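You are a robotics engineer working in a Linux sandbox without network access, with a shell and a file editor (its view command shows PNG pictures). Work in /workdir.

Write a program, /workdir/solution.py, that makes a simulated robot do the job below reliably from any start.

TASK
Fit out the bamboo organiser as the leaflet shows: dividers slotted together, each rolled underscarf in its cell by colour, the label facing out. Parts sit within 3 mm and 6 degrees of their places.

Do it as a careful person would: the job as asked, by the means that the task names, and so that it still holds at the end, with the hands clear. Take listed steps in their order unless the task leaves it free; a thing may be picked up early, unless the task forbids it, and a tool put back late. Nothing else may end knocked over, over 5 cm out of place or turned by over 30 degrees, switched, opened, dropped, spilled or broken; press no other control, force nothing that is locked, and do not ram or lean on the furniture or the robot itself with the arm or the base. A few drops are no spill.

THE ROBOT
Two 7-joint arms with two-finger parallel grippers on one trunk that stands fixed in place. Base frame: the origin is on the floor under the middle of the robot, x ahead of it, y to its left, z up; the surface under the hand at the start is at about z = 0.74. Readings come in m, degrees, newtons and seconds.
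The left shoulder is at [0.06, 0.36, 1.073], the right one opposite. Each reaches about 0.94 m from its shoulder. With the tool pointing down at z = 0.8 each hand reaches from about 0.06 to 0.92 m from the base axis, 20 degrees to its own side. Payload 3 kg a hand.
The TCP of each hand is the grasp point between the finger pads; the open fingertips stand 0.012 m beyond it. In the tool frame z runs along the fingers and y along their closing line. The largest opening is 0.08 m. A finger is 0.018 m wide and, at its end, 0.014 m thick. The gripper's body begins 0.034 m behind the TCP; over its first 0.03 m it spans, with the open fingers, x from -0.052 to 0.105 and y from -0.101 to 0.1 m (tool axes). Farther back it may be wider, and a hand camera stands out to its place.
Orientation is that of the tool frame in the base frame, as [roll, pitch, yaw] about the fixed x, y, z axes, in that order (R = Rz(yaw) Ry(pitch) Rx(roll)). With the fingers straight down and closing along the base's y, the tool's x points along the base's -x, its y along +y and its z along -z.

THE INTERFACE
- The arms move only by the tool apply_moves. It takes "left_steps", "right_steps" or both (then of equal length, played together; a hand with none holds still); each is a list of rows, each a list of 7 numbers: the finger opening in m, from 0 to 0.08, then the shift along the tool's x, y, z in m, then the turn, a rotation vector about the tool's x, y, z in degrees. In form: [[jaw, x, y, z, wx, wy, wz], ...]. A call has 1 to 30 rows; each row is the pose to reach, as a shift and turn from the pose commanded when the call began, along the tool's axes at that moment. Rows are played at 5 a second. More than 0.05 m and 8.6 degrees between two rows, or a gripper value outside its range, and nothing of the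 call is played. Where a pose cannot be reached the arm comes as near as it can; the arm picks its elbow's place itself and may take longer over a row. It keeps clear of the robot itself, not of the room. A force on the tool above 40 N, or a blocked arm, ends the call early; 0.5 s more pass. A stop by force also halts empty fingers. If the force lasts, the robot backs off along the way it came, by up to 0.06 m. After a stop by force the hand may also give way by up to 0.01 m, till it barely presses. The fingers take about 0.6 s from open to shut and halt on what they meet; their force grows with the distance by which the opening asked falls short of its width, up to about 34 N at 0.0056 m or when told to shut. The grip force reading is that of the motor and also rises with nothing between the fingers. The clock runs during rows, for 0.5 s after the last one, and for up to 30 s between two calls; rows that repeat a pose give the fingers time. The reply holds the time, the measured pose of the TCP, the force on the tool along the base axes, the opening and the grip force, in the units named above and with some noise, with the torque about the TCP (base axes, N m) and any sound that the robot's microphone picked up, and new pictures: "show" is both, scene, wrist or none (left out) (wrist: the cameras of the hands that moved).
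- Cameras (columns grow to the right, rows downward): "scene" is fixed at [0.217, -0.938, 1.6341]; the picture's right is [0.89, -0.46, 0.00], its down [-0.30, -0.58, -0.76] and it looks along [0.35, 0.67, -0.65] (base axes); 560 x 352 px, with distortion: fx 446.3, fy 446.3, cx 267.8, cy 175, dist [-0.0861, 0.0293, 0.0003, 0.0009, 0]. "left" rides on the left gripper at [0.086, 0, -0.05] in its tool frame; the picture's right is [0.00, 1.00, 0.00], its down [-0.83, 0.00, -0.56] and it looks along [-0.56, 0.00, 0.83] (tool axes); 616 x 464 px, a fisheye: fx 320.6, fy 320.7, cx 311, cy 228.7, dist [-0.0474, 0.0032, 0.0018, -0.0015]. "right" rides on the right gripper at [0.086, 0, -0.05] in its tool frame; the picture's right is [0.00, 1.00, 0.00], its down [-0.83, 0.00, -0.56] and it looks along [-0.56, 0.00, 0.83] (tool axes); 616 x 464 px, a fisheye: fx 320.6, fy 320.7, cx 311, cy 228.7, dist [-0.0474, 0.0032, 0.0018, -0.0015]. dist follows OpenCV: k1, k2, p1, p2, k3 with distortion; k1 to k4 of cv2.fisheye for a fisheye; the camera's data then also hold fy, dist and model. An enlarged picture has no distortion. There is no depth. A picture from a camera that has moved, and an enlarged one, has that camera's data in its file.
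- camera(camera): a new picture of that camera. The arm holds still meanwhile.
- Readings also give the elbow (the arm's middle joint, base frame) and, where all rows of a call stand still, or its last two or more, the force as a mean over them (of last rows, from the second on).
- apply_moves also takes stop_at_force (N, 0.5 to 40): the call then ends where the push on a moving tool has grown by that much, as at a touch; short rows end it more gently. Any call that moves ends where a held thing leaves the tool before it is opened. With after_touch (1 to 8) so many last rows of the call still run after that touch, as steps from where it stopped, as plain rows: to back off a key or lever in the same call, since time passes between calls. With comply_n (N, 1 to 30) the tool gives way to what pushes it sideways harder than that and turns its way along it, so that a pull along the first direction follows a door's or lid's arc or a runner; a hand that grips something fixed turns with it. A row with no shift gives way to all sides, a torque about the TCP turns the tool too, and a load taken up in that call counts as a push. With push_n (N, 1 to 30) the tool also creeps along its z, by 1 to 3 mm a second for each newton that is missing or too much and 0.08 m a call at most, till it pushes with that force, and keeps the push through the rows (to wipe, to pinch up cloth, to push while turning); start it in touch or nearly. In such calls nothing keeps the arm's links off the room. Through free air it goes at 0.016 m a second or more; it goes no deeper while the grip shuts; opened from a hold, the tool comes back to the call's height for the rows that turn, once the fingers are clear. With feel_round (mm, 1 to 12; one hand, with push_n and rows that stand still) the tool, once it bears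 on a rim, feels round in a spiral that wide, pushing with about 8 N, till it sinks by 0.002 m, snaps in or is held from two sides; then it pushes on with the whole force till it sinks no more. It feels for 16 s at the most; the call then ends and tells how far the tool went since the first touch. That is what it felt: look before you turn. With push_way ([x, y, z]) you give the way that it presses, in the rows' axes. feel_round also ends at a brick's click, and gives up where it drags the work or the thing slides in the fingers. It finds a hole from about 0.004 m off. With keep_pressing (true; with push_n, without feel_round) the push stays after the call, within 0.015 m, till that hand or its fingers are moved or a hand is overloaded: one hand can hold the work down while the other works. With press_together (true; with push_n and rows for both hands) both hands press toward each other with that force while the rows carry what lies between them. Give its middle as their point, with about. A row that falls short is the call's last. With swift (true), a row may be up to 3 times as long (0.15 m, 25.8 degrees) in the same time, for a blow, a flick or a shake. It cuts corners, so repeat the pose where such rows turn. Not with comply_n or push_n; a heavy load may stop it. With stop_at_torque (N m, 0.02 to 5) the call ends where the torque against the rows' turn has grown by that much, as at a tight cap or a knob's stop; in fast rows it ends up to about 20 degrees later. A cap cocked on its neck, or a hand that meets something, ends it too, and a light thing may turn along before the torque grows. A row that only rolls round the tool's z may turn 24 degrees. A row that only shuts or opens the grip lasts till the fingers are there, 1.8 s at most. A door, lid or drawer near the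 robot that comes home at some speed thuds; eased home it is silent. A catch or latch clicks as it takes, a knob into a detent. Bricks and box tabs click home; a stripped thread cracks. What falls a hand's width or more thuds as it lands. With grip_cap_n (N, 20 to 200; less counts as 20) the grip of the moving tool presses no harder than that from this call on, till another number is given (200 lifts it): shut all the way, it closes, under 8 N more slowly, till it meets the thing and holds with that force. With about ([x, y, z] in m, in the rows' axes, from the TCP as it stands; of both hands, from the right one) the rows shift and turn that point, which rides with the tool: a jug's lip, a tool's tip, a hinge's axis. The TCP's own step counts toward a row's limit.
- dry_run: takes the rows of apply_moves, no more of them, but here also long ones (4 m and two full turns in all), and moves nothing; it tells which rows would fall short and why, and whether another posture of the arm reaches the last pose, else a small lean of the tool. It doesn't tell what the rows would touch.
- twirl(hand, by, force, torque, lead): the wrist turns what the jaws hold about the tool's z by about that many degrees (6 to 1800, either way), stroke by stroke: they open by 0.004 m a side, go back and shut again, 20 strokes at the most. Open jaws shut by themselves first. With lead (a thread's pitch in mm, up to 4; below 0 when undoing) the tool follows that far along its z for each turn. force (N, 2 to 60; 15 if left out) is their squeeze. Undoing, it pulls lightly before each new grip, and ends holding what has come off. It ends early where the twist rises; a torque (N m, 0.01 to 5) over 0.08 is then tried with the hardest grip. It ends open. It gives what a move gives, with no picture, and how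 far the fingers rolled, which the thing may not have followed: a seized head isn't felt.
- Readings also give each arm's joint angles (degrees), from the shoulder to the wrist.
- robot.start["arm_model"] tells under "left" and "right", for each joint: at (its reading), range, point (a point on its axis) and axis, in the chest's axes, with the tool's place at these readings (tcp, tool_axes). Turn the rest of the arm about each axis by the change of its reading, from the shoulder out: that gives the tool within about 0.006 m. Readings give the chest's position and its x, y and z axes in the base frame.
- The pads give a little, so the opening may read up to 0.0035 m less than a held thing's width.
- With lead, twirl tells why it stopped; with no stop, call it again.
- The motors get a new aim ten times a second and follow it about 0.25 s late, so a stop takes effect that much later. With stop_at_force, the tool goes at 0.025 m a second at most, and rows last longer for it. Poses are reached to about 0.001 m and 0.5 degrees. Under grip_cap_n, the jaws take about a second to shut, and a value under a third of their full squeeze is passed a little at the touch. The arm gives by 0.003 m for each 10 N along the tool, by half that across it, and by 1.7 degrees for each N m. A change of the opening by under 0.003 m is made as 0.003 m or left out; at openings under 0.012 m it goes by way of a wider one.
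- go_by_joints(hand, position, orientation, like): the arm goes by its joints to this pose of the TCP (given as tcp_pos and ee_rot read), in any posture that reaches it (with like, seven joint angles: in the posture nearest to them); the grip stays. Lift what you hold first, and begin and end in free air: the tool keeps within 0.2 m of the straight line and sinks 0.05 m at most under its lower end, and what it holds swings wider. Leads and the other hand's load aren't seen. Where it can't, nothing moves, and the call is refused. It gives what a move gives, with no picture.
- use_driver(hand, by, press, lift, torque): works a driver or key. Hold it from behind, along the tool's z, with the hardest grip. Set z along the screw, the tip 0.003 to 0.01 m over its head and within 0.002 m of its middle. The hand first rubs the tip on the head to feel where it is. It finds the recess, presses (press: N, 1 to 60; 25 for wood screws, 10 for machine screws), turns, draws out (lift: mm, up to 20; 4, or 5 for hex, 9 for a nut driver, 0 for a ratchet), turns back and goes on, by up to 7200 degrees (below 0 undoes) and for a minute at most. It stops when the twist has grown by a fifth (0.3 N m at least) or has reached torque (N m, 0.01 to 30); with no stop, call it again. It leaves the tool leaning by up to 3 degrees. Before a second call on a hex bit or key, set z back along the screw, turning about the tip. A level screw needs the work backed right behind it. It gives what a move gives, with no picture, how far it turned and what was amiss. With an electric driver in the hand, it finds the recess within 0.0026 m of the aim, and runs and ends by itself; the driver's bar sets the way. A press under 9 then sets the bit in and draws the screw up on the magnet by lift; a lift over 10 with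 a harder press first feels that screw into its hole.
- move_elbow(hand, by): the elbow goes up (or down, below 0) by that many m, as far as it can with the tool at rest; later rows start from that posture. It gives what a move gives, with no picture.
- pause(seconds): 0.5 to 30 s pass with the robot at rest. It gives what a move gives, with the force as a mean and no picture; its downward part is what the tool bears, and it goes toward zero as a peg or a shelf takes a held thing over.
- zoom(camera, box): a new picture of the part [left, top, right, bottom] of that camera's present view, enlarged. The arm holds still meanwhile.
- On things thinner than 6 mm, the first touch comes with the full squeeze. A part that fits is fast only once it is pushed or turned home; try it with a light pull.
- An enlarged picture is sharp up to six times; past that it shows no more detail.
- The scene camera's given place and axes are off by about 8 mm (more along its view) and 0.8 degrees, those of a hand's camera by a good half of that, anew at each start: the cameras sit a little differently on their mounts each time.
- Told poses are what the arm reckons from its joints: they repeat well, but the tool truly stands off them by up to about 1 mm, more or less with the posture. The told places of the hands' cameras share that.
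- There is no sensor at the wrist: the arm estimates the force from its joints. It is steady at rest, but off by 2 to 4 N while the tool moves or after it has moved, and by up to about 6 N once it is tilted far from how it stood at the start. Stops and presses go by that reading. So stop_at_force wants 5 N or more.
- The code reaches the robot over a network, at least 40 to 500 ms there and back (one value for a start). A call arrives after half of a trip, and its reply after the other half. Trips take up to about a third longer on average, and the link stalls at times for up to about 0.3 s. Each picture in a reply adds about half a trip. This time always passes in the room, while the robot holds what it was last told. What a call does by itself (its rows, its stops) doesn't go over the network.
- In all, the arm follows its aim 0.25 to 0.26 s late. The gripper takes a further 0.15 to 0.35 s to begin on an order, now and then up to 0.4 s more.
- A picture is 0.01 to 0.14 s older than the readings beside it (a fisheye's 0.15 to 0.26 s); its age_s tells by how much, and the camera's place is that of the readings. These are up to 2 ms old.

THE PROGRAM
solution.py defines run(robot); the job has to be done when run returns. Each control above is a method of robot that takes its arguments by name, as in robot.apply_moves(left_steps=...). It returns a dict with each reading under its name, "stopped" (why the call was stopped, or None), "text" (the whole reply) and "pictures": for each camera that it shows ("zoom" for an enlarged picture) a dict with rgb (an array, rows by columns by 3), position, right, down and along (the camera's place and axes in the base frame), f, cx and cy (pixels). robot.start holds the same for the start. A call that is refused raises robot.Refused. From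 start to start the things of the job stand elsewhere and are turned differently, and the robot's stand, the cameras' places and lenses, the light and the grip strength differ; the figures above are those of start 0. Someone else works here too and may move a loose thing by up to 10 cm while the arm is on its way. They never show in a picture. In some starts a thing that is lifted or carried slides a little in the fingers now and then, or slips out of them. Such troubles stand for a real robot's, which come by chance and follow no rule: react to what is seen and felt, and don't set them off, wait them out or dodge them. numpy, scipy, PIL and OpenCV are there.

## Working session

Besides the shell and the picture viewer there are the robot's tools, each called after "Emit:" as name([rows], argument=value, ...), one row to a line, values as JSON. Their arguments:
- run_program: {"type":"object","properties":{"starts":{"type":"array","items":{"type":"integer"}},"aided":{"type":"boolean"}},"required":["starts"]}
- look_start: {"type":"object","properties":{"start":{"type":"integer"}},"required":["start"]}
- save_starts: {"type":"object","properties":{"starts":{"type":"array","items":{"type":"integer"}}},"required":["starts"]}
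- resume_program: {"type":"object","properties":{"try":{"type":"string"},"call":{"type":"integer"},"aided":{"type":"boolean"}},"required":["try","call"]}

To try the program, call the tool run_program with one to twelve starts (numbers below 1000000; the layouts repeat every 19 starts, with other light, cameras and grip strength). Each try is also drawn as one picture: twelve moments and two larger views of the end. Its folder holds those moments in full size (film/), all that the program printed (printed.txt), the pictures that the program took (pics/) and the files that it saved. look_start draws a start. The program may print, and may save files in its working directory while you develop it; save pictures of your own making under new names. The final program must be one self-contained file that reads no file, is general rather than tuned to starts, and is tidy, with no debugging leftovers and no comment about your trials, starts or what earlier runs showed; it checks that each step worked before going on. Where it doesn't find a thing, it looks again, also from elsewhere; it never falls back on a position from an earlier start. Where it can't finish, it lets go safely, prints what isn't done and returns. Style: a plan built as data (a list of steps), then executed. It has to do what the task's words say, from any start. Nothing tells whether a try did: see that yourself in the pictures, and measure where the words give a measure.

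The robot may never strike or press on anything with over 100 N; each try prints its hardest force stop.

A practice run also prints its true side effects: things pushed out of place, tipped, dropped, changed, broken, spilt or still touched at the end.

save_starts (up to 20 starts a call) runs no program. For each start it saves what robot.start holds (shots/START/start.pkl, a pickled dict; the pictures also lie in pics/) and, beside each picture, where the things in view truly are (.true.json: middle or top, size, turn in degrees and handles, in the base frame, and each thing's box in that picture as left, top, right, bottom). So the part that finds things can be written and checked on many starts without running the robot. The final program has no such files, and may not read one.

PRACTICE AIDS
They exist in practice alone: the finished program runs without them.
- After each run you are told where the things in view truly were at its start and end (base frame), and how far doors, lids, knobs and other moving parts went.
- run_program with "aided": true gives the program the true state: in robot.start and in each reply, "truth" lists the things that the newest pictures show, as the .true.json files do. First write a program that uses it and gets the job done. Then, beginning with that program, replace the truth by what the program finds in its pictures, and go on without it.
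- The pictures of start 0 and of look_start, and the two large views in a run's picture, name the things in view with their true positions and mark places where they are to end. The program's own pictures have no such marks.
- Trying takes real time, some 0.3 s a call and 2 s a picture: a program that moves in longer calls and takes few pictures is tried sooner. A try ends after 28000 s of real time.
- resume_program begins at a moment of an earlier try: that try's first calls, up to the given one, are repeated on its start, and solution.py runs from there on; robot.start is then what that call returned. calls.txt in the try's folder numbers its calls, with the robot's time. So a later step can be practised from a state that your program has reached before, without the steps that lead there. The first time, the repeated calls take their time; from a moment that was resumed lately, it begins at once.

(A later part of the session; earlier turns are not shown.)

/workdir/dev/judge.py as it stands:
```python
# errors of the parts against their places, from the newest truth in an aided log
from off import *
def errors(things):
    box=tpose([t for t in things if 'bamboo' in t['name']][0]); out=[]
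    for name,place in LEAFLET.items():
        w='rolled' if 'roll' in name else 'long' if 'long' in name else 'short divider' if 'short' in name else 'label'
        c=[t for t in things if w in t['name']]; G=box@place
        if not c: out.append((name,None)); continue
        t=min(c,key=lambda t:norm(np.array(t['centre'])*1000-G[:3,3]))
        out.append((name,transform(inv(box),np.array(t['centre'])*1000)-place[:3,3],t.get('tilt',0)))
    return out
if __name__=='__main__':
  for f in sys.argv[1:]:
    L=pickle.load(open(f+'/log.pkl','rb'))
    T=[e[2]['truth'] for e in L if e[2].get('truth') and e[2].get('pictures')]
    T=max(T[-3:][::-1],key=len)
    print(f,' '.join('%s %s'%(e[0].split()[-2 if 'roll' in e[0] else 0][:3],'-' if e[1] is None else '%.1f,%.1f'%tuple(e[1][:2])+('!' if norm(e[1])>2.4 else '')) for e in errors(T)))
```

Emit:
run_program(starts=[162,163,164,165,166,167,168,169,170,171,172,173], aided=true)

```text
start 162: the program ran to its end; ended at 649 s after 264 calls; force stops 0; side effects: none; picture: runs/058_start162/film.png
truly, at the start (base frame, m): bamboo organiser middle [0.736, 0.074, 0.765], turned -19.0 degrees; long divider middle [0.725, 0.406, 0.765], turned 26.0 degrees; short divider middle [0.758, 0.337, 0.765], turned 26.0 degrees; long divider middle [0.742, 0.372, 0.765], turned 26.0 degrees; short divider middle [0.775, 0.303, 0.765], turned 26.0 degrees; label card middle [0.792, 0.269, 0.768], turned 26.0 degrees; rolled underscarf middle [0.698, -0.212, 0.774], turned 60.0 degrees; rolled underscarf middle [0.885, -0.321, 0.774], turned -91.0 degrees; rolled underscarf middle [0.563, -0.079, 0.774], turned -180.0 degrees; rolled underscarf middle [0.834, -0.124, 0.774], turned -3.0 degrees; rolled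 underscarf middle [0.497, -0.226, 0.774], turned 135.0 degrees; rolled underscarf middle [0.673, -0.137, 0.774], turned 169.0 degrees; rolled underscarf middle [0.604, -0.182, 0.774], turned 102.0 degrees; rolled underscarf middle [0.762, -0.299, 0.774], turned 91.0 degrees; rolled underscarf middle [0.778, -0.21, 0.774], turned 14.0 degrees; divider rack middle [0.758, 0.337, 0.748], turned -64.0 degrees
truly, at the end (base frame, m): bamboo organiser middle [0.737, 0.069, 0.765], turned -19.0 degrees; long divider middle [0.729, 0.045, 0.768], turned -20.0 degrees; short divider middle [0.708, 0.082, 0.768], turned -110.0 degrees; long divider middle [0.747, 0.097, 0.768], turned -19.0 degrees; short divider middle [0.768, 0.061, 0.768], turned -109.0 degrees; label card middle [0.707, -0.014, 0.775], turned -19.0 degrees; rolled underscarf middle [0.658, 0.041, 0.782], turned 111.0 degrees; rolled underscarf middle [0.718, 0.02, 0.782], turned -61.0 degrees; rolled underscarf middle [0.778, -0.001, 0.782], turned -179.0 degrees; rolled underscarf middle [0.676, 0.092, 0.782], turned 38.0 degrees; rolled underscarf middle [0.736, 0.071, 0.782], turned 76.0 degrees; rolled underscarf middle [0.797, 0.05, 0.782], turned 169.0 degrees; rolled underscarf middle [0.695, 0.144, 0.782], turned 92.0 degrees; rolled underscarf middle [0.755, 0.123, 0.782], turned 56.0 degrees; rolled underscarf middle [0.816, 0.102, 0.782], turned 64.0 degrees
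#264 All parts are seen to sit in their places.
#264 cpu 25 real 409

start 163: the program ran to its end; ended at 668 s after 268 calls; force stops 0; side effects: none; picture: runs/058_start163/film.png
truly, at the start (base frame, m): bamboo organiser middle [0.554, 0.056, 0.765], turned 108.0 degrees; long divider middle [0.578, 0.401, 0.765], turned 19.0 degrees; short divider middle [0.602, 0.329, 0.765], turned 19.0 degrees; long divider middle [0.59, 0.365, 0.765], turned 19.0 degrees; short divider middle [0.615, 0.293, 0.765], turned 19.0 degrees; label card middle [0.627, 0.257, 0.768], turned 19.0 degrees; rolled underscarf middle [0.618, -0.218, 0.774], turned 88.0 degrees; rolled underscarf middle [0.855, -0.203, 0.774], turned -110.0 degrees; rolled underscarf middle [0.506, -0.122, 0.774], turned -169.0 degrees; rolled underscarf middle [0.705, -0.134, 0.774], turned -33.0 degrees; rolled underscarf middle [0.498, -0.315, 0.774], turned 49.0 degrees; rolled underscarf middle [0.608, -0.13, 0.774], turned -8.0 degrees; rolled underscarf middle [0.46, -0.212, 0.774], turned 18.0 degrees; rolled underscarf middle [0.69, -0.359, 0.774], turned -116.0 degrees; rolled underscarf middle [0.708, -0.26, 0.774], turned 13.0 degrees; organiser leaflet middle [0.851, 0.139, 0.873], turned -95.0 degrees
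truly, at the end (base frame, m): bamboo organiser middle [0.56, 0.052, 0.765], turned 108.0 degrees; long divider middle [0.583, 0.059, 0.768], turned -72.0 degrees; short divider middle [0.566, 0.02, 0.768], turned 18.0 degrees; long divider middle [0.531, 0.043, 0.768], turned -72.0 degrees; short divider middle [0.547, 0.082, 0.768], turned 18.0 degrees; label card middle [0.643, 0.079, 0.775], turned 108.0 degrees; rolled underscarf middle [0.628, 0.007, 0.782], turned 116.0 degrees; rolled underscarf middle [0.61, 0.068, 0.782], turned -177.0 degrees; rolled underscarf middle [0.59, 0.129, 0.782], turned -121.0 degrees; rolled underscarf middle [0.577, -0.008, 0.782], turned -25.0 degrees; rolled underscarf middle [0.557, 0.052, 0.782], turned 97.0 degrees; rolled underscarf middle [0.536, 0.112, 0.782], turned -70.0 degrees; rolled underscarf middle [0.524, -0.026, 0.782], turned 42.0 degrees; rolled underscarf middle [0.506, 0.034, 0.782], turned -69.0 degrees; rolled underscarf middle [0.485, 0.095, 0.782], turned 61.0 degrees; short arm middle [0.524, -0.415, 0.754], turned 0.0 degrees
#109 fit the green roll: the green roll is no longer between the fingers
#268 All parts are seen to sit in their places.
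#268 cpu 29 real 427

start 164: the program ran to its end; ended at 589 s after 250 calls; force stops 0; side effects: none; picture: runs/058_start164/film.png
truly, at the start (base frame, m): bamboo organiser middle [0.659, 0.074, 0.765], turned 170.0 degrees; long divider middle [0.609, 0.387, 0.765], turned 14.0 degrees; short divider middle [0.628, 0.313, 0.765], turned 14.0 degrees; long divider middle [0.618, 0.35, 0.765], turned 14.0 degrees; short divider middle [0.637, 0.276, 0.765], turned 14.0 degrees; label card middle [0.646, 0.24, 0.768], turned 14.0 degrees; rolled underscarf middle [0.587, -0.238, 0.774], turned 83.0 degrees; rolled underscarf middle [0.878, -0.209, 0.774], turned 0.0 degrees; rolled underscarf middle [0.567, -0.111, 0.774], turned 80.0 degrees; rolled underscarf middle [0.78, -0.098, 0.774], turned -161.0 degrees; rolled underscarf middle [0.47, -0.33, 0.774], turned 27.0 degrees; rolled underscarf middle [0.658, -0.148, 0.774], turned -35.0 degrees; rolled underscarf middle [0.384, -0.141, 0.774], turned 177.0 degrees; rolled underscarf middle [0.682, -0.334, 0.774], turned 29.0 degrees; rolled underscarf middle [0.663, -0.251, 0.774], turned 96.0 degrees; divider rack middle [0.628, 0.313, 0.748], turned -76.0 degrees
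truly, at the end (base frame, m): bamboo organiser middle [0.661, 0.07, 0.765], turned 170.0 degrees; long divider middle [0.665, 0.094, 0.768], turned -10.0 degrees; short divider middle [0.692, 0.062, 0.768], turned -100.0 degrees; long divider middle [0.655, 0.04, 0.768], turned -10.0 degrees; short divider middle [0.629, 0.073, 0.768], turned -100.0 degrees; label card middle [0.677, 0.156, 0.775], turned 170.0 degrees; rolled underscarf middle [0.733, 0.11, 0.782], turned 72.0 degrees; rolled underscarf middle [0.67, 0.121, 0.782], turned 20.0 degrees; rolled underscarf middle [0.606, 0.133, 0.782], turned 80.0 degrees; rolled underscarf middle [0.723, 0.055, 0.782], turned -82.0 degrees; rolled underscarf middle [0.659, 0.066, 0.782], turned 67.0 degrees; rolled underscarf middle [0.597, 0.078, 0.782], turned -5.0 degrees; rolled underscarf middle [0.714, 0.002, 0.782], turned 147.0 degrees; rolled underscarf middle [0.651, 0.013, 0.782], turned 109.0 degrees; rolled underscarf middle [0.587, 0.025, 0.782], turned 105.0 degrees
#250 All parts are seen to sit in their places.
#250 cpu 23 real 380

start 165: the program ran to its end; ended at 550 s after 253 calls; force stops 0; side effects: none; picture: runs/058_start165/film.png
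truly, at the start (base frame, m): bamboo organiser middle [0.672, 0.064, 0.765], turned 82.0 degrees; long divider middle [0.745, 0.406, 0.765], turned 17.0 degrees; short divider middle [0.767, 0.333, 0.765], turned 17.0 degrees; long divider middle [0.756, 0.369, 0.765], turned 17.0 degrees; short divider middle [0.778, 0.296, 0.765], turned 17.0 degrees; label card middle [0.789, 0.26, 0.768], turned 17.0 degrees; rolled underscarf middle [0.709, -0.189, 0.774], turned 80.0 degrees; rolled underscarf middle [0.796, -0.317, 0.774], turned 36.0 degrees; rolled underscarf middle [0.493, -0.16, 0.774], turned -65.0 degrees; rolled underscarf middle [0.714, -0.118, 0.774], turned -9.0 degrees; rolled underscarf middle [0.593, -0.324, 0.774], turned -21.0 degrees; rolled underscarf middle [0.6, -0.14, 0.774], turned 101.0 degrees; rolled underscarf middle [0.618, -0.217, 0.774], turned 20.0 degrees; rolled underscarf middle [0.711, -0.334, 0.774], turned 62.0 degrees; rolled underscarf middle [0.783, -0.193, 0.774], turned 64.0 degrees; short arm middle [0.574, -0.415, 0.754], turned 0.0 degrees
truly, at the end (base frame, m): bamboo organiser middle [0.675, 0.058, 0.765], turned 81.0 degrees; long divider middle [0.699, 0.054, 0.768], turned -99.0 degrees; short divider middle [0.667, 0.027, 0.768], turned -9.0 degrees; long divider middle [0.645, 0.063, 0.768], turned -99.0 degrees; short divider middle [0.676, 0.09, 0.768], turned -9.0 degrees; label card middle [0.761, 0.044, 0.775], turned 81.0 degrees; rolled underscarf middle [0.716, -0.014, 0.782], turned 111.0 degrees; rolled underscarf middle [0.726, 0.049, 0.782], turned 48.0 degrees; rolled underscarf middle [0.738, 0.113, 0.782], turned -64.0 degrees; rolled underscarf middle [0.662, -0.005, 0.782], turned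 -39.0 degrees; rolled underscarf middle [0.671, 0.058, 0.782], turned 9.0 degrees; rolled underscarf middle [0.682, 0.122, 0.782], turned 102.0 degrees; rolled underscarf middle [0.608, 0.004, 0.782], turned 11.0 degrees; rolled underscarf middle [0.616, 0.066, 0.782], turned 102.0 degrees; rolled underscarf middle [0.627, 0.13, 0.782], turned 94.0 degrees
#253 All parts are seen to sit in their places.
#253 cpu 22 real 357

start 166: the program ran to its end; ended at 565 s after 263 calls; force stops 0; side effects: none; picture: runs/058_start166/film.png
truly, at the start (base frame, m): bamboo organiser middle [0.658, 0.109, 0.765], turned -99.0 degrees; long divider middle [0.585, 0.433, 0.765], turned 15.0 degrees; short divider middle [0.604, 0.359, 0.765], turned 15.0 degrees; long divider middle [0.595, 0.396, 0.765], turned 15.0 degrees; short divider middle [0.614, 0.322, 0.765], turned 15.0 degrees; label card middle [0.623, 0.286, 0.768], turned 15.0 degrees; rolled underscarf middle [0.538, -0.157, 0.774], turned 105.0 degrees; rolled underscarf middle [0.687, -0.259, 0.774], turned 135.0 degrees; rolled underscarf middle [0.485, -0.065, 0.774], turned 56.0 degrees; rolled underscarf middle [0.733, -0.061, 0.774], turned -133.0 degrees; rolled underscarf middle [0.613, -0.233, 0.774], turned -82.0 degrees; rolled underscarf middle [0.617, -0.097, 0.774], turned -44.0 degrees; rolled underscarf middle [0.476, -0.264, 0.774], turned 27.0 degrees; rolled underscarf middle [0.608, -0.299, 0.774], turned -178.0 degrees; rolled underscarf middle [0.761, -0.135, 0.774], turned 84.0 degrees; short arm middle [0.524, -0.365, 0.754], turned 0.0 degrees
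truly, at the end (base frame, m): bamboo organiser middle [0.662, 0.102, 0.765], turned -100.0 degrees; long divider middle [0.637, 0.106, 0.768], turned -100.0 degrees; short divider middle [0.669, 0.133, 0.768], turned -10.0 degrees; long divider middle [0.691, 0.097, 0.768], turned -100.0 degrees; short divider middle [0.658, 0.07, 0.768], turned -10.0 degrees; label card middle [0.575, 0.116, 0.775], turned -99.0 degrees; rolled underscarf middle [0.62, 0.174, 0.782], turned 135.0 degrees; rolled underscarf middle [0.61, 0.11, 0.782], turned 156.0 degrees; rolled underscarf middle [0.599, 0.048, 0.782], turned 56.0 degrees; rolled underscarf middle [0.674, 0.165, 0.782], turned -113.0 degrees; rolled underscarf middle [0.664, 0.101, 0.782], turned -62.0 degrees; rolled underscarf middle [0.654, 0.039, 0.782], turned -44.0 degrees; rolled underscarf middle [0.729, 0.155, 0.782], turned 67.0 degrees; rolled underscarf middle [0.718, 0.092, 0.782], turned 72.0 degrees; rolled underscarf middle [0.707, 0.028, 0.782], turned 44.0 degrees; short arm middle [0.524, -0.365, 0.754], turned 0.0 degrees
#102 fit the green roll: the green roll is not where it was
#263 All parts are seen to sit in their places.
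#263 cpu 30 real 395

start 167: the program ran to its end; ended at 590 s after 257 calls; force stops 0; side effects: none; picture: runs/058_start167/film.png
truly, at the start (base frame, m): bamboo organiser middle [0.672, 0.076, 0.765], turned 172.0 degrees; long divider middle [0.593, 0.394, 0.765], turned 38.0 degrees; short divider middle [0.639, 0.334, 0.765], turned 38.0 degrees; long divider middle [0.616, 0.364, 0.765], turned 38.0 degrees; short divider middle [0.662, 0.304, 0.765], turned 38.0 degrees; label card middle [0.685, 0.274, 0.768], turned 38.0 degrees; rolled underscarf middle [0.626, -0.23, 0.774], turned 114.0 degrees; rolled underscarf middle [0.788, -0.306, 0.774], turned 118.0 degrees; rolled underscarf middle [0.52, -0.097, 0.774], turned -5.0 degrees; rolled underscarf middle [0.751, -0.098, 0.774], turned 77.0 degrees; rolled underscarf middle [0.381, -0.163, 0.774], turned 164.0 degrees; rolled underscarf middle [0.622, -0.076, 0.774], turned -55.0 degrees; rolled underscarf middle [0.456, -0.195, 0.774], turned 106.0 degrees; rolled underscarf middle [0.667, -0.318, 0.774], turned -4.0 degrees; rolled underscarf middle [0.811, -0.232, 0.774], turned 78.0 degrees; short arm middle [0.574, -0.415, 0.754], turned 0.0 degrees
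truly, at the end (base frame, m): bamboo organiser middle [0.675, 0.071, 0.765], turned 172.0 degrees; long divider middle [0.678, 0.096, 0.768], turned -8.0 degrees; short divider middle [0.707, 0.064, 0.768], turned -98.0 degrees; long divider middle [0.671, 0.042, 0.768], turned -8.0 degrees; short divider middle [0.643, 0.074, 0.768], turned -98.0 degrees; label card middle [0.686, 0.158, 0.775], turned 172.0 degrees; rolled underscarf middle [0.746, 0.114, 0.782], turned -34.0 degrees; rolled underscarf middle [0.682, 0.123, 0.782], turned 160.0 degrees; rolled underscarf middle [0.618, 0.133, 0.782], turned 17.0 degrees; rolled underscarf middle [0.738, 0.06, 0.782], turned 79.0 degrees; rolled underscarf middle [0.674, 0.069, 0.782], turned 143.0 degrees; rolled underscarf middle [0.611, 0.078, 0.782], turned -73.0 degrees; rolled underscarf middle [0.73, 0.006, 0.782], turned 129.0 degrees; rolled underscarf middle [0.667, 0.014, 0.782], turned 38.0 degrees; rolled underscarf middle [0.604, 0.022, 0.782], turned 70.0 degrees
#257 All parts are seen to sit in their places.
#257 cpu 23 real 388

start 168: the program ran to its end; ended at 692 s after 276 calls; force stops 0; side effects: none; picture: runs/058_start168/film.png
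truly, at the start (base frame, m): bamboo organiser middle [0.686, 0.165, 0.765], turned 25.0 degrees; long divider middle [0.727, 0.513, 0.765], turned -18.0 degrees; short divider middle [0.704, 0.44, 0.765], turned -18.0 degrees; long divider middle [0.716, 0.477, 0.765], turned -18.0 degrees; short divider middle [0.692, 0.404, 0.765], turned -18.0 degrees; label card middle [0.681, 0.368, 0.768], turned -18.0 degrees; rolled underscarf middle [0.771, -0.114, 0.774], turned 76.0 degrees; rolled underscarf middle [0.851, -0.227, 0.774], turned 129.0 degrees; rolled underscarf middle [0.623, -0.054, 0.774], turned -71.0 degrees; rolled underscarf middle [0.855, -0.06, 0.774], turned 142.0 degrees; rolled underscarf middle [0.575, -0.226, 0.774], turned -152.0 degrees; rolled underscarf middle [0.864, 0.046, 0.774], turned 92.0 degrees; rolled underscarf middle [0.496, -0.031, 0.774], turned -126.0 degrees; rolled underscarf middle [0.684, -0.135, 0.774], turned 108.0 degrees; rolled underscarf middle [0.756, -0.033, 0.774], turned -94.0 degrees; divider rack middle [0.704, 0.44, 0.748], turned -108.0 degrees
truly, at the end (base frame, m): bamboo organiser middle [0.692, 0.163, 0.765], turned 25.0 degrees; long divider middle [0.702, 0.141, 0.768], turned 25.0 degrees; short divider middle [0.662, 0.153, 0.768], turned -65.0 degrees; long divider middle [0.679, 0.191, 0.768], turned 25.0 degrees; short divider middle [0.72, 0.18, 0.768], turned -65.0 degrees; label card middle [0.729, 0.084, 0.775], turned 25.0 degrees; rolled underscarf middle [0.656, 0.088, 0.782], turned -180.0 degrees; rolled underscarf middle [0.714, 0.115, 0.782], turned -166.0 degrees; rolled underscarf middle [0.772, 0.143, 0.782], turned -127.0 degrees; rolled underscarf middle [0.633, 0.138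, 0.782], turned -143.0 degrees; rolled underscarf middle [0.69, 0.166, 0.782], turned -80.0 degrees; rolled underscarf middle [0.749, 0.193, 0.782], turned -93.0 degrees; rolled underscarf middle [0.609, 0.19, 0.782], turned -141.0 degrees; rolled underscarf middle [0.667, 0.216, 0.782], turned 123.0 degrees; rolled underscarf middle [0.725, 0.242, 0.782], turned -59.0 degrees
#157 fit the red roll: the red roll is not where it was
#276 All parts are seen to sit in their places.
#276 cpu 31 real 445

start 169: the program ran to its end; ended at 587 s after 251 calls; force stops 0; side effects: none; picture: runs/058_start169/film.png
truly, at the start (base frame, m): bamboo organiser middle [0.7, 0.063, 0.765], turned 2.0 degrees; long divider middle [0.66, 0.351, 0.765], turned 26.0 degrees; short divider middle [0.693, 0.283, 0.765], turned 26.0 degrees; long divider middle [0.676, 0.317, 0.765], turned 26.0 degrees; short divider middle [0.71, 0.249, 0.765], turned 26.0 degrees; label card middle [0.726, 0.215, 0.768], turned 26.0 degrees; rolled underscarf middle [0.723, -0.239, 0.774], turned 82.0 degrees; rolled underscarf middle [0.829, -0.311, 0.774], turned -95.0 degrees; rolled underscarf middle [0.513, -0.061, 0.774], turned 31.0 degrees; rolled underscarf middle [0.807, -0.091, 0.774], turned -79.0 degrees; rolled underscarf middle [0.588, -0.315, 0.774], turned -65.0 degrees; rolled underscarf middle [0.702, -0.085, 0.774], turned -53.0 degrees; rolled underscarf middle [0.642, -0.214, 0.774], turned -117.0 degrees; rolled underscarf middle [0.682, -0.336, 0.774], turned -78.0 degrees; rolled underscarf middle [0.867, -0.23, 0.774], turned 124.0 degrees; divider rack middle [0.693, 0.283, 0.748], turned -64.0 degrees
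truly, at the end (base frame, m): bamboo organiser middle [0.704, 0.06, 0.765], turned 2.0 degrees; long divider middle [0.705, 0.036, 0.768], turned 2.0 degrees; short divider middle [0.673, 0.062, 0.768], turned -88.0 degrees; long divider middle [0.703, 0.09, 0.768], turned 2.0 degrees; short divider middle [0.736, 0.064, 0.768], turned -88.0 degrees; label card middle [0.708, -0.027, 0.775], turned 3.0 degrees; rolled underscarf middle [0.642, 0.005, 0.782], turned 124.0 degrees; rolled underscarf middle [0.706, 0.008, 0.782], turned -43.0 degrees; rolled underscarf middle [0.77, 0.01, 0.782], turned 103.0 degrees; rolled underscarf middle [0.64, 0.059, 0.782], turned -47.0 degrees; rolled underscarf middle [0.704, 0.063, 0.782], turned -12.0 degrees; rolled underscarf middle [0.768, 0.065, 0.782], turned -41.0 degrees; rolled underscarf middle [0.638, 0.115, 0.782], turned -46.0 degrees; rolled underscarf middle [0.701, 0.118, 0.782], turned -46.0 degrees; rolled underscarf middle [0.767, 0.119, 0.782], turned -154.0 degrees
#251 All parts are seen to sit in their places.
#251 cpu 23 real 382

start 170: the program ran to its end; ended at 528 s after 250 calls; force stops 0; side effects: none; picture: runs/058_start170/film.png
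truly, at the start (base frame, m): bamboo organiser middle [0.6, 0.064, 0.765], turned -98.0 degrees; long divider middle [0.686, 0.407, 0.765], turned -16.0 degrees; short divider middle [0.665, 0.334, 0.765], turned -16.0 degrees; long divider middle [0.676, 0.37, 0.765], turned -16.0 degrees; short divider middle [0.655, 0.297, 0.765], turned -16.0 degrees; label card middle [0.645, 0.261, 0.768], turned -16.0 degrees; rolled underscarf middle [0.576, -0.19, 0.774], turned 106.0 degrees; rolled underscarf middle [0.804, -0.311, 0.774], turned 98.0 degrees; rolled underscarf middle [0.474, -0.151, 0.774], turned -134.0 degrees; rolled underscarf middle [0.699, -0.1, 0.774], turned -13.0 degrees; rolled underscarf middle [0.542, -0.361, 0.774], turned -62.0 degrees; rolled underscarf middle [0.607, -0.114, 0.774], turned 65.0 degrees; rolled underscarf middle [0.327, -0.102, 0.774], turned 171.0 degrees; rolled underscarf middle [0.615, -0.314, 0.774], turned -14.0 degrees; rolled underscarf middle [0.672, -0.191, 0.774], turned 103.0 degrees; short arm middle [0.524, -0.415, 0.754], turned 0.0 degrees
truly, at the end (base frame, m): bamboo organiser middle [0.604, 0.057, 0.765], turned -97.0 degrees; long divider middle [0.58, 0.06, 0.768], turned -97.0 degrees; short divider middle [0.611, 0.088, 0.768], turned -7.0 degrees; long divider middle [0.634, 0.053, 0.768], turned -97.0 degrees; short divider middle [0.602, 0.025, 0.768], turned -8.0 degrees; label card middle [0.518, 0.067, 0.775], turned -98.0 degrees; rolled underscarf middle [0.56, 0.126, 0.782], turned 118.0 degrees; rolled underscarf middle [0.553, 0.063, 0.782], turned 100.0 degrees; rolled underscarf middle [0.543, -0.001, 0.782], turned -131.0 degrees; rolled underscarf middle [0.614, 0.12, 0.782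], turned 39.0 degrees; rolled underscarf middle [0.606, 0.055, 0.782], turned -29.0 degrees; rolled underscarf middle [0.598, -0.007, 0.782], turned 38.0 degrees; rolled underscarf middle [0.668, 0.113, 0.782], turned -146.0 degrees; rolled underscarf middle [0.662, 0.049, 0.782], turned 59.0 degrees; rolled underscarf middle [0.654, -0.015, 0.782], turned 146.0 degrees; short arm middle [0.524, -0.415, 0.754], turned 0.0 degrees
#250 All parts are seen to sit in their places.
#250 cpu 23 real 358

start 171: the program ran to its end; ended at 644 s after 259 calls; force stops 0; side effects: none; picture: runs/058_start171/film.png
truly, at the start (base frame, m): bamboo organiser middle [0.65, 0.07, 0.765], turned 163.0 degrees; long divider middle [0.574, 0.408, 0.765], turned -3.0 degrees; short divider middle [0.57, 0.332, 0.765], turned -3.0 degrees; long divider middle [0.572, 0.37, 0.765], turned -3.0 degrees; short divider middle [0.568, 0.294, 0.765], turned -3.0 degrees; label card middle [0.566, 0.256, 0.768], turned -3.0 degrees; rolled underscarf middle [0.617, -0.222, 0.774], turned 69.0 degrees; rolled underscarf middle [0.884, -0.284, 0.774], turned -144.0 degrees; rolled underscarf middle [0.457, -0.083, 0.774], turned -155.0 degrees; rolled underscarf middle [0.754, -0.133, 0.774], turned -22.0 degrees; rolled underscarf middle [0.39, -0.292, 0.774], turned 158.0 degrees; rolled underscarf middle [0.663, -0.108, 0.774], turned -28.0 degrees; rolled underscarf middle [0.427, -0.163, 0.774], turned -180.0 degrees; rolled underscarf middle [0.577, -0.298, 0.774], turned 164.0 degrees; rolled underscarf middle [0.574, -0.147, 0.774], turned 79.0 degrees; divider rack middle [0.57, 0.332, 0.748], turned -93.0 degrees
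truly, at the end (base frame, m): bamboo organiser middle [0.651, 0.063, 0.765], turned 163.0 degrees; long divider middle [0.659, 0.087, 0.768], turned -17.0 degrees; short divider middle [0.682, 0.052, 0.768], turned -106.0 degrees; long divider middle [0.643, 0.034, 0.768], turned -17.0 degrees; short divider middle [0.62, 0.07, 0.768], turned -107.0 degrees; label card middle [0.677, 0.146, 0.775], turned 163.0 degrees; rolled underscarf middle [0.727, 0.094, 0.782], turned 113.0 degrees; rolled underscarf middle [0.666, 0.113, 0.782], turned -111.0 degrees; rolled underscarf middle [0.605, 0.132, 0.782], turned -172.0 degrees; rolled underscarf middle [0.711, 0.041, 0.782], turned 50.0 degrees; rolled underscarf middle [0.65, 0.06, 0.782], turned -178.0 degrees; rolled underscarf middle [0.589, 0.078, 0.782], turned -65.0 degrees; rolled underscarf middle [0.697, -0.012, 0.782], turned -146.0 degrees; rolled underscarf middle [0.634, 0.008, 0.782], turned 177.0 degrees; rolled underscarf middle [0.573, 0.026, 0.782], turned 132.0 degrees; short arm middle [0.524, -0.415, 0.754], turned 0.0 degrees
#239 fit the label: the label is not seen to sit in its place
#259 All parts are seen to sit in their places.
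#259 cpu 24 real 403

start 172: the program ran to its end; ended at 560 s after 261 calls; force stops 0; side effects: none; picture: runs/058_start172/film.png
truly, at the start (base frame, m): bamboo organiser middle [0.572, 0.045, 0.765], turned -8.0 degrees; long divider middle [0.586, 0.351, 0.765], turned 28.0 degrees; short divider middle [0.621, 0.284, 0.765], turned 28.0 degrees; long divider middle [0.604, 0.318, 0.765], turned 28.0 degrees; short divider middle [0.639, 0.25, 0.765], turned 28.0 degrees; label card middle [0.657, 0.217, 0.768], turned 28.0 degrees; rolled underscarf middle [0.659, -0.215, 0.774], turned 97.0 degrees; rolled underscarf middle [0.757, -0.242, 0.774], turned 52.0 degrees; rolled underscarf middle [0.466, -0.113, 0.774], turned -78.0 degrees; rolled underscarf middle [0.737, 0.069, 0.774], turned 160.0 degrees; rolled underscarf middle [0.559, -0.34, 0.774], turned 2.0 degrees; rolled underscarf middle [0.751, -0.126, 0.774], turned 52.0 degrees; rolled underscarf middle [0.501, -0.192, 0.774], turned 7.0 degrees; rolled underscarf middle [0.708, -0.326, 0.774], turned 59.0 degrees; rolled underscarf middle [0.883, -0.183, 0.774], turned 112.0 degrees; divider rack middle [0.621, 0.284, 0.748], turned -62.0 degrees
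truly, at the end (base frame, m): bamboo organiser middle [0.574, 0.042, 0.765], turned -8.0 degrees; long divider middle [0.571, 0.017, 0.768], turned -8.0 degrees; short divider middle [0.543, 0.049, 0.768], turned -99.0 degrees; long divider middle [0.579, 0.072, 0.768], turned -8.0 degrees; short divider middle [0.607, 0.04, 0.768], turned -98.0 degrees; label card middle [0.562, -0.045, 0.775], turned -10.0 degrees; rolled underscarf middle [0.503, -0.001, 0.782], turned 159.0 degrees; rolled underscarf middle [0.567, -0.01, 0.782], turned 84.0 degrees; rolled underscarf middle [0.629, -0.019, 0.782], turned -77.0 degrees; rolled underscarf middle [0.512, 0.056, 0.782], turned 92.0 degrees; rolled underscarf middle [0.574, 0.045, 0.782], turned 42.0 degrees; rolled underscarf middle [0.638, 0.036, 0.782], turned 74.0 degrees; rolled underscarf middle [0.518, 0.109, 0.782], turned 69.0 degrees; rolled underscarf middle [0.583, 0.099, 0.782], turned 91.0 degrees; rolled underscarf middle [0.646, 0.091, 0.782], turned -136.0 degrees
#261 All parts are seen to sit in their places.
#261 cpu 24 real 379

start 173: the program ran to its end; ended at 648 s after 291 calls; force stops 0; side effects: none; picture: runs/058_start173/film.png
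truly, at the start (base frame, m): bamboo organiser middle [0.71, 0.11, 0.765], turned -41.0 degrees; long divider middle [0.724, 0.463, 0.765], turned -8.0 degrees; short divider middle [0.713, 0.388, 0.765], turned -8.0 degrees; long divider middle [0.719, 0.426, 0.765], turned -8.0 degrees; short divider middle [0.708, 0.35, 0.765], turned -8.0 degrees; label card middle [0.703, 0.313, 0.768], turned -8.0 degrees; rolled underscarf middle [0.708, -0.186, 0.774], turned 77.0 degrees; rolled underscarf middle [0.846, -0.276, 0.774], turned 139.0 degrees; rolled underscarf middle [0.509, 0.012, 0.774], turned -163.0 degrees; rolled underscarf middle [0.79, -0.085, 0.774], turned -116.0 degrees; rolled underscarf middle [0.594, -0.228, 0.774], turned 140.0 degrees; rolled underscarf middle [0.662, -0.112, 0.774], turned 64.0 degrees; rolled underscarf middle [0.468, -0.086, 0.774], turned 60.0 degrees; rolled underscarf middle [0.683, -0.284, 0.774], turned -69.0 degrees; rolled underscarf middle [0.81, -0.18, 0.774], turned 82.0 degrees; short arm middle [0.624, -0.365, 0.754], turned 0.0 degrees
truly, at the end (base frame, m): bamboo organiser middle [0.715, 0.112, 0.765], turned -41.0 degrees; long divider middle [0.699, 0.093, 0.768], turned -41.0 degrees; short divider middle [0.693, 0.134, 0.768], turned 49.0 degrees; long divider middle [0.735, 0.134, 0.768], turned -41.0 degrees; short divider middle [0.741, 0.092, 0.768], turned 49.0 degrees; label card middle [0.658, 0.046, 0.775], turned -41.0 degrees; rolled underscarf middle [0.632, 0.115, 0.782], turned 96.0 degrees; rolled underscarf middle [0.68, 0.073, 0.782], turned 138.0 degrees; rolled underscarf middle [0.73, 0.031, 0.782], turned -134.0 degrees; rolled underscarf middle [0.668, 0.155, 0.782], turned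 -87.0 degrees; rolled underscarf middle [0.717, 0.115, 0.782], turned 139.0 degrees; rolled underscarf middle [0.765, 0.071, 0.782], turned 113.0 degrees; rolled underscarf middle [0.705, 0.197, 0.782], turned 99.0 degrees; rolled underscarf middle [0.753, 0.155, 0.782], turned 20.0 degrees; rolled underscarf middle [0.802, 0.114, 0.782], turned 104.0 degrees
#127 fit the blue roll: the blue roll is not where it was
#158 fit the black roll: the black roll is no longer between the fingers
#291 All parts are seen to sit in their places.
#291 cpu 40 real 445
```

```bash
cd /workdir/dev; python judge.py ../runs/058_* | cut -c1-200 | grep -v '^ *$' | tail -30
```

```text
../runs/058_start162 sec 0.3,-0.8 fir 0.2,-0.8 sec -0.1,-0.5 fir 0.3,-0.1 gre -0.1,-0.8 blu -0.6,-1.1 bla -0.0,-1.1 pin -1.2,-1.1 red -1.6,-1.4 pur -1.1,-1.4 whi -1.6,-0.2 tan -2.0,-0.5 bro -2.4,-0.8!
../runs/058_start163 sec 0.4,-0.1 fir -0.4,0.5 sec 0.5,0.1 fir -0.3,1.2 gre 0.9,0.3 blu -0.4,-1.1 bla 0.1,0.0 pin 1.7,-0.6 red 0.9,-0.1 pur 0.5,1.3 whi 0.2,1.2 tan -0.2,-0.5 bro -0.0,-0.3 lab 0.0,0.0
../runs/058_start164 sec 0.7,0.1 fir 0.2,0.2 sec 0.0,-0.4 fir 0.1,-0.5 gre -0.0,-0.2 blu -0.0,-0.1 bla 1.1,-0.8 pin 0.3,1.0 red 1.3,1.3 pur 0.4,0.2 whi 0.0,0.1 tan -0.0,0.2 bro 1.1,-0.5 lab -0.8,-0.2
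../runs/058_start165 sec 0.2,-0.1 fir -0.2,0.2 sec -0.2,1.0 fir 0.1,0.1 gre 0.2,-0.3 blu -1.3,1.5 bla -0.4,0.7 pin -0.3,-0.0 red -0.6,1.0 pur 0.3,0.1 whi -0.7,0.2 tan -0.9,0.2 bro 0.2,-1.6 lab -0.4,0.
../runs/058_start166 sec -0.1,-1.1 fir 0.4,-0.8 sec 0.2,-1.4 fir 0.3,-1.5 gre 0.2,-1.2 blu 0.1,-1.1 bla 1.1,-0.8 pin -0.1,-2.1 red 0.6,-0.9 pur -0.6,0.1 whi 0.4,-1.9 tan 1.2,-0.6 bro 0.1,-0.7 lab 1.3,
../runs/058_start167 sec -0.1,-1.2 fir 0.5,-0.7 sec 0.1,-1.5 fir -0.7,-0.5 gre 0.5,-1.3 blu -0.0,-0.4 bla -0.5,0.4 pin 0.1,-0.9 red 0.7,-0.9 pur 0.4,-1.0 whi -0.3,-0.5 tan 0.3,-0.5 bro 1.1,-1.5 lab 1.
../runs/058_start168 sec 0.1,0.4 fir -0.2,0.3 sec 0.6,0.6 fir 0.6,0.6 gre 0.2,1.5 blu -0.3,0.6 bla -0.7,-0.3 pin -0.0,-0.7 red -0.5,0.6 pur 0.3,0.1 whi -0.3,-0.8 tan -0.3,-0.8 bro 0.1,0.1 lab 0.1,0.1
../runs/058_start169 sec 0.0,-0.5 fir 0.2,0.5 sec 0.1,-0.1 fir 1.1,0.1 gre -0.0,-0.7 blu -1.0,0.1 bla 1.0,-1.2 pin 0.0,-1.8 red 0.1,-0.0 pur 0.1,-0.2 whi 0.1,-0.8 tan 0.2,-0.0 bro 0.2,-0.3 lab 1.0,0.2
../runs/058_start170 sec 0.3,-0.2 fir -0.1,0.3 sec 0.0,-1.1 fir 0.4,0.2 gre 0.6,-1.3 blu 0.9,0.5 bla 1.4,0.4 pin 0.3,-0.8 red 1.7,-0.8 pur 0.3,-1.2 whi 0.9,-0.1 tan 0.3,0.6 bro 1.0,-1.5 lab 0.6,0.7
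../runs/058_start171 sec -0.8,-0.4 fir -0.6,-0.8 sec -0.3,-0.6 fir -0.9,-1.5 gre -1.9,0.3 blu 0.2,-0.4 bla -0.2,0.2 pin 0.2,0.5 red 0.1,0.2 pur -0.3,0.8 whi 0.4,0.1 tan 0.3,-0.2 bro 0.2,-0.5 lab -0.6,
../runs/058_start172 sec 0.8,-0.1 fir 0.5,-0.7 sec 1.0,-0.4 fir 0.3,-0.4 gre -0.8,0.6 blu 1.0,-0.3 bla 0.5,0.5 pin 0.7,2.2 red -0.4,-0.0 pur 0.2,-0.0 whi -0.3,-0.5 tan 0.3,-0.5 bro -1.0,-0.8 lab 0.2,-
../runs/058_start173 sec 0.7,-0.8 fir 0.4,-0.3 sec 0.7,-1.0 fir 1.0,-0.8 gre 0.7,-0.4 blu 0.5,-0.6 bla 0.3,0.6 pin 0.3,-1.4 red -0.5,0.6 pur 0.6,-1.1 whi -0.6,-0.2 tan -0.8,-0.4 bro 0.5,0.7 lab 0.3,0.
```

```bash
cd /workdir && ./build.sh final && wc solution.py && awk 'length>120' solution.py | wc -l && grep -n "note" solution.py; cp solution.py /tmp/final_059.py; cat build.sh; cat dev/judge2.py
```

```text
1742 solution.py
 1742 10755 89517 solution.py
0
#!/bin/bash
cd /workdir
if [ "$1" = final ]; then cat src/[a-z]_*.py | grep -v '^ *note(' > solution.py; else cat src/[a-z]_*.py dev/wrap.py $2 > solution.py; fi
python -c "import solution" && wc -l solution.py
# paste: start, box x y yaw, then x y of: long, short, long, short, label, nine rolls (mm)
import sys,numpy as np
P=dict(white=(-64,-55),tan=(0,-55),brown=(64,-55),pink=(-64,0),red=(0,0),purple=(64,0),green=(-64,55),blue=(0,55),black=(64,55))
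for l in sys.stdin:
    v=np.array(l.split(),float); n=int(v[0]); b=v[1:3]; q=v[4:].reshape(-1,2)
    r=q[5:]; T=np.array(list(P.values()),float)
    A=np.r_[q[:4],r]-b; a0=np.radians(v[3]); best=None
    for a in a0+np.radians(np.arange(-.5,.51,.1)):
        R=np.array([[np.cos(a),-np.sin(a)],[np.sin(a),np.cos(a)]]); u=(q-b)@R-[0,3]
        G=np.array([(0,27.5*np.sign(u[0,1])),(32*np.sign(u[1,0]),0),(0,27.5*np.sign(u[2,1])),(32*np.sign(u[3,0]),0),(0,-90.3),*T])
        e=np.linalg.norm(u-G,axis=1)
        if best is None or (e**2).sum()<(best**2).sum(): best=e
    print(n,'dividers %.1f label %.1f rolls'%(best[:4].max(),best[4]),best[5:].round(1))
```

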